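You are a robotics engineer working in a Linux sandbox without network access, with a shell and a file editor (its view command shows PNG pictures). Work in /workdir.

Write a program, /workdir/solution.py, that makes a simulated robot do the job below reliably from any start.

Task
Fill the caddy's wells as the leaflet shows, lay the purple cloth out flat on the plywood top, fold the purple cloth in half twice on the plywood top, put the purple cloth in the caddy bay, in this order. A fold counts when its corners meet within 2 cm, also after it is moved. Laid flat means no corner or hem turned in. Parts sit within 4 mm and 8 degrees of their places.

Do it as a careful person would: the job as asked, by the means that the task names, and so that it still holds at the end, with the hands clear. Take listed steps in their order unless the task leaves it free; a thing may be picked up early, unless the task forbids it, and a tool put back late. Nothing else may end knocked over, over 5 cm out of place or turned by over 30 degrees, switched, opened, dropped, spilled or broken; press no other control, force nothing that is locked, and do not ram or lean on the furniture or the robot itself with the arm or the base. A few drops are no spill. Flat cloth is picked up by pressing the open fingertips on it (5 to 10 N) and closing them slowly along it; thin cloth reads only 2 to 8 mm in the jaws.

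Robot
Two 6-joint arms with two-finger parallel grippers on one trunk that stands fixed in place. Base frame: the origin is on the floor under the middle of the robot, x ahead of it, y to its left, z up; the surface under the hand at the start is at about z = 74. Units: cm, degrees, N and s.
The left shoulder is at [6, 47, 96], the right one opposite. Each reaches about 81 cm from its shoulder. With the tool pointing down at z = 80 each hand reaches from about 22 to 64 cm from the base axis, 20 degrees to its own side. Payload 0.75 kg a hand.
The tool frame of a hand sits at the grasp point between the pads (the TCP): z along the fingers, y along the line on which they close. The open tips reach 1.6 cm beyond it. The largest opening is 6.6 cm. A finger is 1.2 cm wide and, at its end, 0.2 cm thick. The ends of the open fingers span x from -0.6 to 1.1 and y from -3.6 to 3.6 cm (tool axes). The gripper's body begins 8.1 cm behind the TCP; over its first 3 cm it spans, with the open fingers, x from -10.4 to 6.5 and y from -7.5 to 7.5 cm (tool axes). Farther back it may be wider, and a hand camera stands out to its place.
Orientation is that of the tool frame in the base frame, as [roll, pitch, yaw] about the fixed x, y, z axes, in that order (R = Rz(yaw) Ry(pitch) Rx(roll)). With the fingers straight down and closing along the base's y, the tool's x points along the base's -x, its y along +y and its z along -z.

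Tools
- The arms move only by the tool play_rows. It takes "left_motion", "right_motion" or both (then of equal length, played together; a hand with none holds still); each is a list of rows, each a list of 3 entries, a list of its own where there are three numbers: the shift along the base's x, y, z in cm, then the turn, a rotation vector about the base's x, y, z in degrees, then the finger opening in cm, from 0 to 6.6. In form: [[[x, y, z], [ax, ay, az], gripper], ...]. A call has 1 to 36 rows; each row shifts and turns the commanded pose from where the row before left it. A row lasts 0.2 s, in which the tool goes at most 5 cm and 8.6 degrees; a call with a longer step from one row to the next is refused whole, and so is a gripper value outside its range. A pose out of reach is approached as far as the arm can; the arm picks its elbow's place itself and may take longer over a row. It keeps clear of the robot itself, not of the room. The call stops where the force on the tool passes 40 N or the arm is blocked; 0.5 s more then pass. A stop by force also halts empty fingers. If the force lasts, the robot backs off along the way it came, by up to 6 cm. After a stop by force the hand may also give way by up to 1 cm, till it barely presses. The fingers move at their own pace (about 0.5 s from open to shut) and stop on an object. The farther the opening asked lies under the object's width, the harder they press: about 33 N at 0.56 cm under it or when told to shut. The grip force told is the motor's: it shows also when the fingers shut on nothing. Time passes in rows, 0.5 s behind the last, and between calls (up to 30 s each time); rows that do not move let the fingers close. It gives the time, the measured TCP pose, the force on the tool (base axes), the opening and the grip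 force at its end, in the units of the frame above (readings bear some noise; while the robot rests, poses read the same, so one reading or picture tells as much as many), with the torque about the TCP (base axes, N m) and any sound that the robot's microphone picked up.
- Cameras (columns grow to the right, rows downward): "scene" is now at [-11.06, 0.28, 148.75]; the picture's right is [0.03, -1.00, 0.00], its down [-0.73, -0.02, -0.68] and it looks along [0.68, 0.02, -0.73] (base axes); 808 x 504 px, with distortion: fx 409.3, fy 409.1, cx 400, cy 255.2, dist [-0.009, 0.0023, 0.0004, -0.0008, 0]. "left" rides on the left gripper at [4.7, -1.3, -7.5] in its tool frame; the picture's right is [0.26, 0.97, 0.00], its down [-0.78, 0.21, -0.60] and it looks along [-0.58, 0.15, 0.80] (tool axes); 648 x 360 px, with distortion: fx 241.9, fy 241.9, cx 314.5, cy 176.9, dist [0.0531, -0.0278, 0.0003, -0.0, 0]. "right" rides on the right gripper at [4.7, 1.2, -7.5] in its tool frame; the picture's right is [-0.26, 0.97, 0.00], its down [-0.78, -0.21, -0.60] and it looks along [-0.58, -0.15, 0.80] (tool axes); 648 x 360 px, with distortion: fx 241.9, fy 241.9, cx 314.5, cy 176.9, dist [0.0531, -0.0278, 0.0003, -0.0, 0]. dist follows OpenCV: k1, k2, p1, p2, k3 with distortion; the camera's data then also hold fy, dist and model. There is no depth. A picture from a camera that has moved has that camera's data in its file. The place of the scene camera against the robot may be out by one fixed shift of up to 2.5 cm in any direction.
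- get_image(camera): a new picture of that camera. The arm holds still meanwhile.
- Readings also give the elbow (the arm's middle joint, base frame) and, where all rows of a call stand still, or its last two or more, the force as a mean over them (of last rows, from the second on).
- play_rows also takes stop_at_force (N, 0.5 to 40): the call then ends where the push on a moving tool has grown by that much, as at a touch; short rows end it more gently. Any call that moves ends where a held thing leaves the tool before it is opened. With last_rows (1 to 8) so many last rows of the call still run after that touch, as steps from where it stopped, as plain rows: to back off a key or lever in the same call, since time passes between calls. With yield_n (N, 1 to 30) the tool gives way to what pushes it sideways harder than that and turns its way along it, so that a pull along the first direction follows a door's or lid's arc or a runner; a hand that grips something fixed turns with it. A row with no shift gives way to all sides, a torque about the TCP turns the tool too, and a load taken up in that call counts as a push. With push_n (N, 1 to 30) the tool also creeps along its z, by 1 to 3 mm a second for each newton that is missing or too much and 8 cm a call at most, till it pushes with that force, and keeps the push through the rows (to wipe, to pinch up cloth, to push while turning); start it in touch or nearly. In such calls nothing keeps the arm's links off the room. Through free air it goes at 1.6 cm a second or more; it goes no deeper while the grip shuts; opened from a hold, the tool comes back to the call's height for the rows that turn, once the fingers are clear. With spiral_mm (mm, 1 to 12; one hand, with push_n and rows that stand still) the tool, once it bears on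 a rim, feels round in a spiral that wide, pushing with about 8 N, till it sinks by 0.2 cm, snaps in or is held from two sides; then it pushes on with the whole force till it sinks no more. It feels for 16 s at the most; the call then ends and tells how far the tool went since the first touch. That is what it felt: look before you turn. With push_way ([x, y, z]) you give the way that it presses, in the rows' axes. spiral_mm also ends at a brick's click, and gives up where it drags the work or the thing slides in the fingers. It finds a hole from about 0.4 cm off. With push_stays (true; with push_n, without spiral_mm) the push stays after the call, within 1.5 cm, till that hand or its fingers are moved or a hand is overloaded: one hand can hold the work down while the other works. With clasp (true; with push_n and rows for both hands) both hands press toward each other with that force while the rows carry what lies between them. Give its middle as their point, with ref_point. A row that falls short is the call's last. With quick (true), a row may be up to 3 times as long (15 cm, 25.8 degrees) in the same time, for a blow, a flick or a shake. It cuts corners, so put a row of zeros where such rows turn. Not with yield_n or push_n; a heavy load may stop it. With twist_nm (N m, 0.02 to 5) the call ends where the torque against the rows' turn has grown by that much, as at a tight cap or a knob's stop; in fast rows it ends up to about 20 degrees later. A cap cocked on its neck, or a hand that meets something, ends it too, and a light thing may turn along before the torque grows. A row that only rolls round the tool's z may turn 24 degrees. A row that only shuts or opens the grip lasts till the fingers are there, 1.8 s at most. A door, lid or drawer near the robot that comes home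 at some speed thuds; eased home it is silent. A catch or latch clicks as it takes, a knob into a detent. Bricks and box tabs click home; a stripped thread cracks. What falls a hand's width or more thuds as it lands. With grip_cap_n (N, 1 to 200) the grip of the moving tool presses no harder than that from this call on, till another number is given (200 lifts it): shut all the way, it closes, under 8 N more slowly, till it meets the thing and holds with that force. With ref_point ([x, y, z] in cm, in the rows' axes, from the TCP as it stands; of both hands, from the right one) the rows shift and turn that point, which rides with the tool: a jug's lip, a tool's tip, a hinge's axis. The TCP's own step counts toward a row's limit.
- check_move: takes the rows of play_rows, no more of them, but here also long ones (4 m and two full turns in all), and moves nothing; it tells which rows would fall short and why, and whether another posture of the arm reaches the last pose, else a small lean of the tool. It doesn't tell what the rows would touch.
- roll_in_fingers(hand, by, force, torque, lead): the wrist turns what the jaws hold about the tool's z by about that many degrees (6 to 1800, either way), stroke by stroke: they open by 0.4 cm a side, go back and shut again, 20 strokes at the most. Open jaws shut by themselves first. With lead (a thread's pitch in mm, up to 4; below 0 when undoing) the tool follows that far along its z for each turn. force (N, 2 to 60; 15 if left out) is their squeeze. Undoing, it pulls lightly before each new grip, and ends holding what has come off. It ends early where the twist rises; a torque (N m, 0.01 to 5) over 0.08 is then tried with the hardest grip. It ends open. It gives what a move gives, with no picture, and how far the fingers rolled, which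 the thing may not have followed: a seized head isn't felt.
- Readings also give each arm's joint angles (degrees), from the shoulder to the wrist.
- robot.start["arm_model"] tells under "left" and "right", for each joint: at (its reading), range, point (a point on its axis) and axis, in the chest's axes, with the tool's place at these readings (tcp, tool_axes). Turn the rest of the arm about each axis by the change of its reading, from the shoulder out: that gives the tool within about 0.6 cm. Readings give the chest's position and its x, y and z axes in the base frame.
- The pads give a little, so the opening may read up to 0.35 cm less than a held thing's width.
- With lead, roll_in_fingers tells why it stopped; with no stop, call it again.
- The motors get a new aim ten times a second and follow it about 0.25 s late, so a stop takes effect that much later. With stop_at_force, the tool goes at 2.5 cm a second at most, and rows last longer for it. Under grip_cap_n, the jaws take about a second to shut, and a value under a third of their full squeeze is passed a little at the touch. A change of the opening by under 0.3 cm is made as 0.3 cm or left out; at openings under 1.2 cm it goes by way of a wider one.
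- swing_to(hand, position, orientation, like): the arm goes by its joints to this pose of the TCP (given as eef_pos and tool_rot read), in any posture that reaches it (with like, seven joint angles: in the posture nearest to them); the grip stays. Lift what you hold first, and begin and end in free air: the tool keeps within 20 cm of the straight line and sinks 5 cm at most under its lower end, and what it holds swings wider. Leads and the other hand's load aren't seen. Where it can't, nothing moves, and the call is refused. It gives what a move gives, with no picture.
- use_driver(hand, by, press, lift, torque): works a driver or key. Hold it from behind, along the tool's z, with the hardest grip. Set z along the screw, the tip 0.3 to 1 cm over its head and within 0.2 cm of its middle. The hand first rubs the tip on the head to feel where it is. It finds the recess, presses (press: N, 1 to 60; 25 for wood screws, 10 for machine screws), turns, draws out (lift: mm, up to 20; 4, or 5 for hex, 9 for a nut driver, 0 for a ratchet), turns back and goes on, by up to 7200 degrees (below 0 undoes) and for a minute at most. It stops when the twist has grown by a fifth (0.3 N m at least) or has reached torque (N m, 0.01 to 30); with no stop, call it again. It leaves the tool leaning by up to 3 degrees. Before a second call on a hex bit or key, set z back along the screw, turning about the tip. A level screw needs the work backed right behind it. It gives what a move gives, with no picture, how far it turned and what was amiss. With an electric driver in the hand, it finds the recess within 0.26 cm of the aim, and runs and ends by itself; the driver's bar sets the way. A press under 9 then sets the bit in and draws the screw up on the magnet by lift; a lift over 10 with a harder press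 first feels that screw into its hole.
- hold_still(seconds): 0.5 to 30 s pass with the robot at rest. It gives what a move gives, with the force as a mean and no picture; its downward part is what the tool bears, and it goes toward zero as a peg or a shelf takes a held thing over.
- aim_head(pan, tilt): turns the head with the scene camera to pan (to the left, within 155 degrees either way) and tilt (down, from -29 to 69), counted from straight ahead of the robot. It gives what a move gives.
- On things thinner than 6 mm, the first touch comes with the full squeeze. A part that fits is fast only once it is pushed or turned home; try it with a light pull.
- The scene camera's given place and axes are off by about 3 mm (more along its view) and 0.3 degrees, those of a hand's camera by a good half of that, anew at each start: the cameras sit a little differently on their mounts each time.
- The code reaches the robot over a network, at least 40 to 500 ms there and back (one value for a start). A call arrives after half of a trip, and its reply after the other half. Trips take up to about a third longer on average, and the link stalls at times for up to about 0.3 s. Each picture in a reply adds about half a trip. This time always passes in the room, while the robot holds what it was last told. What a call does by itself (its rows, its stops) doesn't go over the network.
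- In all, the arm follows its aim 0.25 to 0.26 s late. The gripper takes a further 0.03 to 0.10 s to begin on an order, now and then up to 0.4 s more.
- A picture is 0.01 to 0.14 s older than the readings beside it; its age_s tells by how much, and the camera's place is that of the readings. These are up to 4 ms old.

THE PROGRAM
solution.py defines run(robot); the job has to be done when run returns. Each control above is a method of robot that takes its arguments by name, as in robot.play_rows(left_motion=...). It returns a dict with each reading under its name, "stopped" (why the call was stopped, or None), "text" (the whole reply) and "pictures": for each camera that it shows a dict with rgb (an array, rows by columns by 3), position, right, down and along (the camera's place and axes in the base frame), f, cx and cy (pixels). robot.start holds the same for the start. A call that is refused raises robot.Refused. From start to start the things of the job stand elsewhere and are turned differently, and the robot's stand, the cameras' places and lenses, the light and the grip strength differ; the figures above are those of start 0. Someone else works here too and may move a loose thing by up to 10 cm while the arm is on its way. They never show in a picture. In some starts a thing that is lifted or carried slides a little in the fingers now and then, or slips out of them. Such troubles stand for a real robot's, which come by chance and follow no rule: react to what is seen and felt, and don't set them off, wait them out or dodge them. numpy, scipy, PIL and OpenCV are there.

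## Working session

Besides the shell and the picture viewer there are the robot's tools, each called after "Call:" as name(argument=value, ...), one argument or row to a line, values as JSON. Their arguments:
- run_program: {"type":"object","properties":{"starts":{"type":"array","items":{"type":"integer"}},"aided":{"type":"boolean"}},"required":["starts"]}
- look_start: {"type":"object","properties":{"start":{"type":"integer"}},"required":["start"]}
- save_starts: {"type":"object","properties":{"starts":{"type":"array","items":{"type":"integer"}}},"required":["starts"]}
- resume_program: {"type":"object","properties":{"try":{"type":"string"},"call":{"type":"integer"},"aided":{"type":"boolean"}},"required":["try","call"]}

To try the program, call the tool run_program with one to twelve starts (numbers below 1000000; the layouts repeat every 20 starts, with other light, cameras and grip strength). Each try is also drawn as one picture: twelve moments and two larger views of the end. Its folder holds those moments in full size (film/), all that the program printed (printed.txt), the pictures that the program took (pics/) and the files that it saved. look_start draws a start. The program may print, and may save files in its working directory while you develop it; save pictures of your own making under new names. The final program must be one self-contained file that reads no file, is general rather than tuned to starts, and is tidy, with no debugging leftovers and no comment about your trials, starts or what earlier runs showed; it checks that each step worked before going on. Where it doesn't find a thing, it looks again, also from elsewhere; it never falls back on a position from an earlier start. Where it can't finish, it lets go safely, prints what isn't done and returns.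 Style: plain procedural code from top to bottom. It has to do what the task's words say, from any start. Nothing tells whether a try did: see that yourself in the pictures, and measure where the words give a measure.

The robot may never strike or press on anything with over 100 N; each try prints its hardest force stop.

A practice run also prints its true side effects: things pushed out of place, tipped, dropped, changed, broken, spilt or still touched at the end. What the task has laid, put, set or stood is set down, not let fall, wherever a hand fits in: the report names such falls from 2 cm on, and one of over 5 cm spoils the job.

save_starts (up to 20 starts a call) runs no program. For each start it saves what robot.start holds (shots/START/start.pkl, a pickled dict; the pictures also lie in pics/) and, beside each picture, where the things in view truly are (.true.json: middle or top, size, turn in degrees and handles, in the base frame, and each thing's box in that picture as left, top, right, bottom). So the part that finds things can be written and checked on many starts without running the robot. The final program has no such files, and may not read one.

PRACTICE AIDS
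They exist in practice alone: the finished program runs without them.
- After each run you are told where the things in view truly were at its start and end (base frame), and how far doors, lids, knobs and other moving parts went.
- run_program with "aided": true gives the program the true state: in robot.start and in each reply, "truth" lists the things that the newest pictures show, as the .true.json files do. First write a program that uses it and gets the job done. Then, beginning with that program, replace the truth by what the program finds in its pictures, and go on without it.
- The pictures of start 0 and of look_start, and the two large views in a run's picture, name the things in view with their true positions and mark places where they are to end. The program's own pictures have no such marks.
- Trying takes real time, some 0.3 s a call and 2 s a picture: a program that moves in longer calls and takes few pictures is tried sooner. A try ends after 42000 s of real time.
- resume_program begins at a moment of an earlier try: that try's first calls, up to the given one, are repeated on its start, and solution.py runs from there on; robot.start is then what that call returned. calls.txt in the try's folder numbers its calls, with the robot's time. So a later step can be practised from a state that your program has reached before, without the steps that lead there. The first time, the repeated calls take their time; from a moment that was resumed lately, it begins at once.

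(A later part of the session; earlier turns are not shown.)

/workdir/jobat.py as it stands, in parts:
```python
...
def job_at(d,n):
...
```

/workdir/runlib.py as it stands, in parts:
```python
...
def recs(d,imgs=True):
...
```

```bash
cd /workdir && ls runs/041_start108 && cat runs/041_start108/printed.txt | head; grep -n "STOPPED\|survey\|plan \|refine green\|search green" runs/041_start108/log.txt | cut -c1-260 | head -70; cat jobat.py; cat runlib.py
```

```text
calls.txt
film
film.png
log.txt
pics
printed.txt
rec.pkl
solution.py
Not done: the cloth is untouched, and these parts are not in their wells: green
22:[34 57 43] search green 1.0 False 1.07 [58.25, -24.0, 74.0]
23:[34 57 43] search green 1.0 True 0.96 [56.18, -23.43, 75.9]
30:[34 57 43] survey {'blue': ([0.28, -0.05, 0.0], 0, 0), 'red': ([0.08, -0.25, 0.0], 0, 6), 'teal': ([0.08, -0.25, 0.0], 0, 0), 'green': ([0.23, 0.15, 0.0], 0, 4), 'orange': ([-0.57, -0.45, 0.0], 0, 0), 'tin': ([-0.52, -0.35, 0.0], 0, 0), 'white': ([-0.22, -0
31:[34 57 44] plan tin {'cost': 6.645664820878583, 'grasp': (4.25, 53, 120), 'turn': 270, 'spot': None} least 0.04 4.69
55:[53 92 72] plan blue {'cost': 4.567998588838872, 'grasp': (6.3999999999999995, 46, 15), 'turn': 15, 'spot': None} least 0.94 3.42
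83:[78 125 104] plan green {'cost': 10.250886345686059, 'grasp': (8.899999999999999, 32, 0), 'turn': 0, 'spot': None} least 0.23 4.4
84:[80 129 107] refine green [57.85, -24.49, 74.01] 25.06 [(73, 0.948051948051948)] 0.48 0.76
87:[82 131 108] refine green [57.9, -24.48, 73.97] 25.41 [(77, 0.9166666666666666)] 0.4 0.66
126:[123 185 159] plan green {'cost': 10.192798950086605, 'grasp': (8.899999999999999, 32, 0), 'turn': 0, 'spot': None} least 0.2 4.4
127:[125 188 161] refine green [57.39, -24.64, 74.01] 24.02 [(74, 0.9367088607594937)] 0.46 0.74
130:[127 190 163] refine green [57.39, -24.64, 74.0] 24.35 [(77, 0.9058823529411765)] 0.4 0.66
134:[130 196 166] STOPPED ['right'] stopped in row 8 (right hand): the held thing left the tool; the commanded pose is now the [(array([ 57.6, -24.5,  96.8]), array([8.2, 3.6, 1.6]))]
141:[137 205 174] search green 1.0 False 0.87 [55.36, -21.21, 74.0]
142:[137 205 174] search green 1.0 True 1.08 [58.02, -23.78, 75.9]
147:[137 205 174] survey {'red': ([-0.17, -0.25, 0.0], 0, 6), 'teal': ([0.08, -0.25, 0.0], 0, 0), 'green': ([1.71, -0.78, -1.1], 74, -6), 'orange': ([-0.57, -0.2, 0.0], 0, 0), 'white': ([-0.39, -0.12, 0.0], 0, 2)}
148:[137 205 174] plan green {'cost': inf, 'grasp': (4.3999999999999995, -16, 0), 'turn': 0, 'spot': None} least inf 4.4
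154:[142 212 180] search green 1.0 False 0.87 [55.31, -21.12, 74.0]
155:[142 212 180] search green 1.0 True 1.08 [57.94, -23.69, 75.9]
160:[142 212 180] survey {'red': ([0.08, -0.25, 0.0], 0, 21), 'teal': ([0.08, -0.25, 0.0], 0, 0), 'green': ([1.63, -0.7, -1.1], 74, -6), 'orange': ([-0.57, -0.2, 0.0], 0, 0), 'white': ([-0.47, -0.2, 0.0], 0, 2)}
161:[142 212 180] plan green {'cost': inf, 'grasp': (4.3999999999999995, -16, 0), 'turn': 0, 'spot': None} least inf 4.4
167:[147 219 186] search green 1.0 False 0.87 [55.0, -21.25, 74.0]
168:[147 219 186] search green 1.0 True 1.08 [57.94, -23.69, 75.9]
173:[147 219 186] survey {'red': ([0.08, -0.25, 0.0], 0, 6), 'teal': ([0.08, -0.25, 0.0], 0, 0), 'green': ([1.63, -0.7, -1.1], 74, -6), 'orange': ([-0.57, -0.2, 0.0], 0, 0), 'white': ([-0.39, -0.12, 0.0], 0, 2)}
174:[147 219 186] plan green {'cost': inf, 'grasp': (4.3999999999999995, -16, 0), 'turn': 0, 'spot': None} least inf 4.4
180:[152 227 192] search green 1.0 False 0.87 [55.36, -21.21, 74.0]
181:[152 227 192] search green 1.0 True 1.08 [57.94, -23.69, 75.9]
186:[152 227 192] survey {'red': ([0.08, -0.25, 0.0], 0, 6), 'teal': ([0.08, -0.25, 0.0], 0, 0), 'green': ([1.63, -0.7, -1.1], 74, -6), 'orange': ([-0.57, -0.2, 0.0], 0, 0), 'white': ([-0.39, -0.12, 0.0], 0, 2)}
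187:[152 227 193] plan red {'cost': 11.068763769713906, 'grasp': (9.5, 39, 210), 'turn': 180, 'spot': None} least 0.04 6.51
189:[154 232 196] refine green [56.34, -23.29, 75.93] -53.08 [(33, 0.36666666666666664)] 0.56 0.65
206:[169 253 214] plan teal {'cost': 3.8355623267705647, 'grasp': (5.2, 24, 45), 'turn': 15, 'spot': None} least 0.01 2.94
226:[186 277 235] plan white {'cost': 3.0864185954593792, 'grasp': (4.05, 8, 180), 'turn': 180, 'spot': None} least 0.26 2.49
251:[210 311 264] plan orange {'cost': 5.726249589346775, 'grasp': (6.25, 46, 30), 'turn': 60, 'spot': None} least 1.71 3.0
# jobat.py run:recindex ... -> tmp/res.py with the job as it was after that record; prints the call number to resume from
import sys,os,pickle,base64,numpy as np,traceback
from runlib import *
class Stop(BaseException): pass
def job_at(d,n):
    R=recs('/workdir/runs/'+d,False);G={}
    exec(compile(open('/workdir/runs/%s/solution.py'%d).read(),'s.py','exec'),G)
    def give(r):
        for p in r['reply']['pictures'].values():
            if 'file' in p: getrgb(p)
        return r['reply']
    class Rb:
        class Refused(Exception): pass
        k=0
        def __getattr__(s,name):
            def call(**a):
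                s.k+=1
                if s.k>n: raise Stop()
                assert R[s.k]['name']==name,(s.k,name,R[s.k]['name'])
                return give(R[s.k])
            return call
    rb=Rb();rb.start=give(R[0]);here=os.getcwd();os.chdir('/tmp')
    if os.path.exists('log.txt'): os.remove('log.txt')
    found={}
    def tracer(frame,event,arg):
        if event=='return' and frame.f_code.co_name in('new_job','resumed'): found['job']=arg
    sys.setprofile(tracer)
    try: G['run'](rb)
    except Stop: pass
    finally: sys.setprofile(None);os.chdir(here)
    job=found['job'];truth=job.pop('robot').truth
    calls=len(open('/workdir/runs/%s/calls.txt'%d).read().strip().split('\n'))
    return job,truth,calls-(len(R)-1)+n
if __name__=='__main__':
    out={}
    for a in sys.argv[1:]:
        d,n=a.split(':');job,truth,call=job_at(d,int(n))
        out[tuple(truth['caddy bay']['top'][:2])]=job;print(d,'resume at call',call,truth['purple cloth'])
    open('tmp/res.py','w').write('''
import base64 as _b64
_JOBS = %r


def resumed(robot):
    jobs = _pickle.loads(_b64.b64decode(_JOBS))
    bay = np.array(robot.truth['caddy bay']['top'][:2])
    job = jobs[min(jobs, key=lambda k: np.linalg.norm(bay - k))]
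    job['robot'] = robot
    return job
'''%base64.b64encode(pickle.dumps(out)).decode())
import pickle,glob,cv2,numpy as np,os
def recs(d,imgs=True):
    out=[]
    with open(d+'/rec.pkl','rb') as f:
        while True:
            try: out.append(pickle.load(f))
            except Exception: break
    for cam in ('scene','left','right'):
        files=sorted(glob.glob(f'{d}/pics/*_{cam}.png'),key=lambda s:int(os.path.basename(s).split('_')[0]))
        rs=[r for r in out if cam in r['reply']['pictures']]
        if len(files)>len(rs): files=files[-len(rs):] if rs else []
        for r,f in zip(rs,files):
            r['reply']['pictures'][cam]['file']=f
            if imgs: r['reply']['pictures'][cam]['rgb']=cv2.imread(f)[:,:,::-1].copy()
    return out
def getrgb(p):
    if 'rgb' not in p: p['rgb']=cv2.imread(p['file'])[:,:,::-1].copy()
    return p
```

```bash
cd /workdir && cat > t81.py <<'EOF'
import pickle,sys
from jobat import *
out={}
for d,n in (('041_start108',137),('041_start108',154),('041_start102',None)):
    if n is None:
        L=[l for l in open('runs/%s/log.txt'%d) if 'least inf' in l]; print(L[0]); n=int(L[0][1:].split()[0])
    job,truth,call=job_at(d,n)
    out[d,n]=(job,truth); print(d,n,'call',call,{k:(v['centre'],v.get('tilt'),v.get('yaw')) for k,v in truth.items() if 'bottle' in k})
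pickle.dump(out,open('tmp/slips.pkl','wb'))
EOF
time python3 t81.py; cat pm.py; ls runs/041_start108/pics | sed -n 30,60p | tr '\n' ' '
```

```text
041_start108 137 call 137 {'tyre sealant bottle': ([56.0, -19.0, 77.0], 74, -69.0), 'chrome polish bottle': ([48.8, -26.7, 78.9], 0, 54.0), 'visor spray bottle': ([40.3, -21.2, 79.0], 0, -109.0), 'touch-up paint bottle': ([72.2, -20.5, 77.4], 0, 179.0)}
041_start108 154 call 154 {'tyre sealant bottle': ([56.0, -19.0, 77.0], 74, -69.0), 'chrome polish bottle': ([48.8, -26.7, 78.9], 0, 54.0), 'visor spray bottle': ([40.3, -21.2, 79.0], 0, -109.0), 'touch-up paint bottle': ([72.2, -20.5, 77.4], 0, 179.0)}
[114 191 149] plan red {'cost': inf, 'grasp': (5.000000000000001, -16, 0), 'turn': 0, 'spot': None} least inf 9.67

041_start102 114 call 114 {'tyre sealant bottle': ([54.2, -7.3, 79.0], 0, 0.0), 'chrome polish bottle': ([60.1, -26.1, 76.5], 90, 15.0), 'visor spray bottle': ([44.4, -35.3, 79.0], 0, 24.0), 'touch-up paint bottle': ([33.4, -30.0, 77.4], 0, -111.0)}
# pm.py cols scale RUN crop|- glob... : montage of a run's pictures, brightened
import sys,glob,cv2,numpy as np
cols,sc,run,crop=int(sys.argv[1]),float(sys.argv[2]),sys.argv[3],sys.argv[4]
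out=[]
for g in sys.argv[5:]:
    for f in sorted(glob.glob('runs/%s/pics/%s.png'%(run,g))):
        im=cv2.imread(f)
        if crop!='-': x0,y0,x1,y1=map(int,crop.split(','));im=im[y0:y1,x0:x1]
        im=cv2.resize(im,None,fx=sc,fy=sc,interpolation=cv2.INTER_CUBIC);im=np.clip(im*(175/max(np.percentile(im.mean(2),90),1)),0,255).astype(np.uint8)
        cv2.putText(im,f.split('/')[-1][:-4],(3,12),0,.45,(0,255,255),1);out.append(im)
h=max(i.shape[0] for i in out);w=max(i.shape[1] for i in out)
out=[np.pad(i,((0,h-i.shape[0]),(0,w-i.shape[1]),(0,0))) for i in out]+[np.zeros((h,w,3),np.uint8)]*(-len(out)%cols)
cv2.imwrite('tmp/a.png',np.vstack([np.hstack(out[r:r+cols]) for r in range(0,len(out),cols)]))
032_right.png 035_right.json 035_right.png 039_right.json 039_right.png 041_right.json 041_right.png 042_scene.json 042_scene.png 045_right.json 045_right.png 047_right.json 047_right.png 049_right.json 049_right.png 056_right.json 056_right.png 059_right.json 059_right.png 066_right.json 066_right.png 068_right.json 068_right.png 071_right.json 071_right.png 077_right.json 077_right.png 078_scene.json 078_scene.png 081_right.json 081_right.png 
real	0m38.334s
user	0m43.745s
sys	0m0.375s
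```

```bash
cd /workdir && python3 - <<'EOF'
from runlib import *
import cv2,numpy as np
ims=[]
for d,rng in (('041_start108',(132,156)),('041_start102',(108,116))):
    R=recs('runs/'+d,False)
    for k in range(*rng):
        for c,p in R[k]['reply']['pictures'].items():
            if 'file' in p:
                print(d,k,c,p['file'])
                if (d[-1]=='8' and k in (134,135,136,137,154)) or d[-1]=='2':
                    im=cv2.imread(p['file']); 
                    if c=='scene': im=im[100:460,160:808]
                    cv2.putText(im,'%s %d'%(d[-3:],k),(3,14),0,.5,(0,255,255),1); ims.append(im)
ims+=[np.zeros_like(ims[0])]*(-len(ims)%2)
cv2.imwrite('tmp/a.png',np.vstack([np.hstack(ims[i:i+2]) for i in range(0,len(ims),2)]))
EOF
```

```text
041_start108 134 right runs/041_start108/pics/159_right.png
041_start108 136 right runs/041_start108/pics/161_right.png
041_start108 137 scene runs/041_start108/pics/162_scene.png
041_start108 139 right runs/041_start108/pics/164_right.png
041_start108 141 right runs/041_start108/pics/166_right.png
041_start108 142 scene runs/041_start108/pics/167_scene.png
041_start108 144 right runs/041_start108/pics/169_right.png
041_start108 146 right runs/041_start108/pics/171_right.png
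041_start108 147 scene runs/041_start108/pics/172_scene.png
041_start108 149 right runs/041_start108/pics/174_right.png
041_start108 151 right runs/041_start108/pics/176_right.png
041_start108 152 scene runs/041_start108/pics/177_scene.png
041_start108 154 right runs/041_start108/pics/179_right.png
041_start102 111 right runs/041_start102/pics/136_right.png
041_start102 113 right runs/041_start102/pics/138_right.png
041_start102 114 scene runs/041_start102/pics/139_scene.png
```

View /workdir/tmp/a.png

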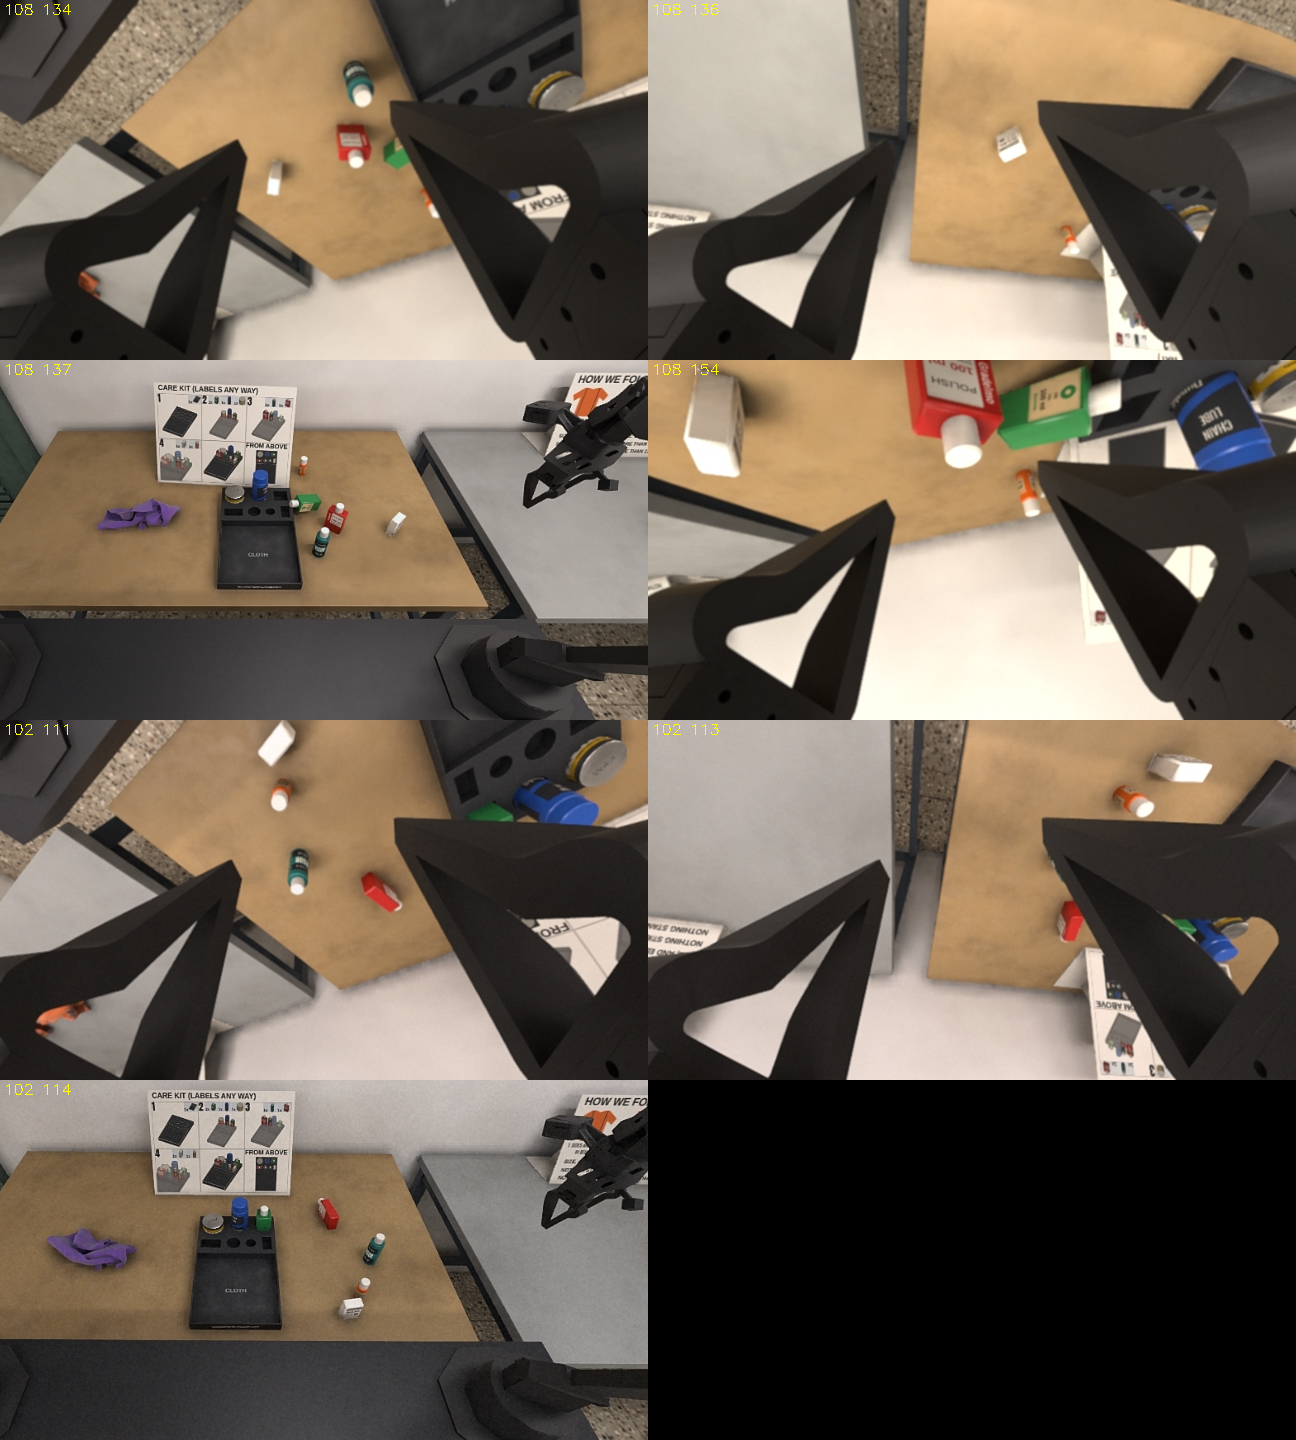

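```bash
cd /workdir && for d in runs/02[1-4]_* runs/03[56]_* runs/041_*; do [ -f $d/log.txt ] && grep -H "left the tool" $d/log.txt | grep "\['right'\]" | cut -c1-200; done; echo; for r in 021 022 023 024 035 036 041; do echo $r $(ls -d runs/${r}_* 2>/dev/null | sed 's/.*start//' | tr '\n' ' '); done; echo; grep -H "left the tool" runs/03*/log.txt runs/041*/log.txt | grep -v "\['right'\]" | cut -c1-220 | head -30
```

```text
runs/023_start11/log.txt:[279 437 1566] STOPPED ['right'] stopped in row 5 (right hand): the held thing left the tool; the commanded pose is now the [(array([ 59.8, -13.2,  89.8]), array([-7.7, -5.9, 
runs/023_start21/log.txt:[27 45 147] STOPPED ['right'] stopped in row 6 (right hand): the held thing left the tool; the commanded pose is now the [(array([ 51. , -29.5,  89.5]), array([-0.3,  0.1, -0.
runs/023_start21/log.txt:[518 788 2830] STOPPED ['right'] stopped in row 6 (right hand): the held thing left the tool; the commanded pose is now the [(array([59.2, -9.3, 89.9]), array([8.8, 7.3, 2.6])
runs/023_start28/log.txt:[430 634 2357] STOPPED ['right'] stopped in row 6 (right hand): the held thing left the tool; the commanded pose is now the [(array([ 52.9, -16.5,  94.3]), array([-7.5, -2.9, 
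runs/023_start4/log.txt:[27 54 176] STOPPED ['right'] stopped in row 9 (right hand): the held thing left the tool; the commanded pose is now the [(array([ 48.2, -23.7,  92.3]), array([ 1.8,  2.9, -1.2
runs/023_start4/log.txt:[64 132 438] STOPPED ['right'] stopped in row 7 (right hand): the held thing left the tool; the commanded pose is now the [(array([ 47.3, -25.5,  92. ]), array([-2.5, -2.3, -0.
runs/023_start4/log.txt:[98 204 670] STOPPED ['right'] stopped in row 8 (right hand): the held thing left the tool; the commanded pose is now the [(array([ 47.6, -26.4,  92.1]), array([-2.6, -2.4, -1.
runs/023_start9/log.txt:[273 496 1728] STOPPED ['right'] stopped in row 7 (right hand): the held thing left the tool; the commanded pose is now the [(array([ 43.8, -38.2,  92.3]), array([ 0. , -0.8,  
runs/024_start22/log.txt:[91 162 579] STOPPED ['right'] stopped in row 6 (right hand): the held thing left the tool; the commanded pose is now the [(array([ 52.5, -28.2,  94.7]), array([ 0.8,  0.6, -0
runs/035_start72/log.txt:[27 47 122] STOPPED ['right'] stopped in row 6 (right hand): the held thing left the tool; the commanded pose is now the [(array([ 34. , -47.9,  87.5]), array([-3.1,  2.4,  0.
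runs/035_start72/log.txt:[41 72 199] STOPPED ['right'] stopped in row 6 (right hand): the held thing left the tool; the commanded pose is now the [(array([ 33.9, -47.6,  88.1]), array([-3.2,  2.1, -0.
runs/036_start66/log.txt:[130 211 547] STOPPED ['right'] stopped in row 6 (right hand): the held thing left the tool; the commanded pose is now the [(array([ 35.6, -38.1,  90.6]), array([3.8, 1.4, 1.8
runs/041_start102/log.txt:[107 178 140] STOPPED ['right'] stopped in row 6 (right hand): the held thing left the tool; the commanded pose is now the [(array([ 51. , -27.2,  95.6]), array([-1. , -0.4, 
runs/041_start108/log.txt:[130 196 166] STOPPED ['right'] stopped in row 8 (right hand): the held thing left the tool; the commanded pose is now the [(array([ 57.6, -24.5,  96.8]), array([8.2, 3.6, 1.
runs/041_start112/log.txt:[62 97 75] STOPPED ['right'] stopped in row 6 (right hand): the held thing left the tool; the commanded pose is now the [(array([ 62.7, -33. ,  92.4]), array([2.5, 1. , 1.4])

021 1 10 12 13 14 15 16 17 19 3 6 8
022 0 1 15 2 3 8
023 0 11 18 2 21 28 37 39 4 5 7 9
024 22 23 26 30 32 33 34 35 36 38 4 7
035 61 62 64 66 67 72
036 61 62 64 66 67 72
041 101 102 103 107 108 109 111 112 113 115 116 119

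runs/031_start41/log.txt:[76 171 828] STOPPED ['left', 'right'] stopped in row 15 (left hand): the held thing left the tool; the commanded pose is now the [(array([49.7, 33. , 75.7]), array([-1.5,  0.3,  3.1])), (array([
runs/031_start47/log.txt:[177 377 1864] STOPPED ['left', 'right'] stopped in row 12 (left hand): the held thing left the tool; the commanded pose is now the [(array([35. , 38.7, 76.2]), array([-1.8,  0.7,  1.6])), (array
runs/031_start49/log.txt:[36 63 198] STOPPED ['left'] stopped in row 7 (left hand): the held thing left the tool; the commanded pose is now the  [(array([53.5, 33.6, 75.7]), array([-7.5,  2.3, -0.5]))]
runs/031_start51/log.txt:[45 90 458] STOPPED ['left'] stopped in row 8 (left hand): the held thing left the tool; the commanded pose is now the  [(array([58.7, 49.5, 75.9]), array([5.5, 0.3, 2.4]))]
runs/031_start56/log.txt:[97 244 1548] STOPPED ['left'] stopped in row 7 (left hand): the held thing left the tool; the commanded pose is now the  [(array([62.7, 52. , 75.2]), array([ 4.1, -0.2,  2.2]))]
runs/036_start66/log.txt:[241 393 1051] STOPPED ['left'] stopped in row 8 (left hand): the held thing left the tool; the commanded pose is now the  [(array([47.8, 20.9, 75.9]), array([-3.2,  2.1,  0.1]))]
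runs/036_start72/log.txt:[183 326 927] STOPPED ['left'] stopped in row 7 (left hand): the held thing left the tool; the commanded pose is now the  [(array([59.3, 46.9, 75.7]), array([5.2, 0. , 1.8]))]
runs/036_start72/log.txt:[334 742 2670] STOPPED ['left', 'right'] stopped in row 10 (left hand): the held thing left the tool; the commanded pose is now the [(array([43.2, 28. , 75.9]), array([ 2. , -1.1,  3. ])), (array
runs/037_start88/log.txt:[61 154 735] STOPPED ['left'] stopped in row 5 (left hand): the held thing left the tool; the commanded pose is now the  [(array([45. , 52.6, 87.2]), array([-3. , -0.6,  1.1]))]
runs/037_start91/log.txt:[43 83 301] STOPPED ['left'] stopped in row 13 (left hand): the held thing left the tool; the commanded pose is now the [(array([ 61.6,  49.9, 104.6]), array([1.3, 0. , 1.2]))]
runs/037_start96/log.txt:[61 150 714] STOPPED ['left'] stopped in row 22 (left hand): the held thing left the tool; the commanded pose is now the [(array([53.6, 54.9, 96.6]), array([-9.4, -1.4, -2.5]))]
```

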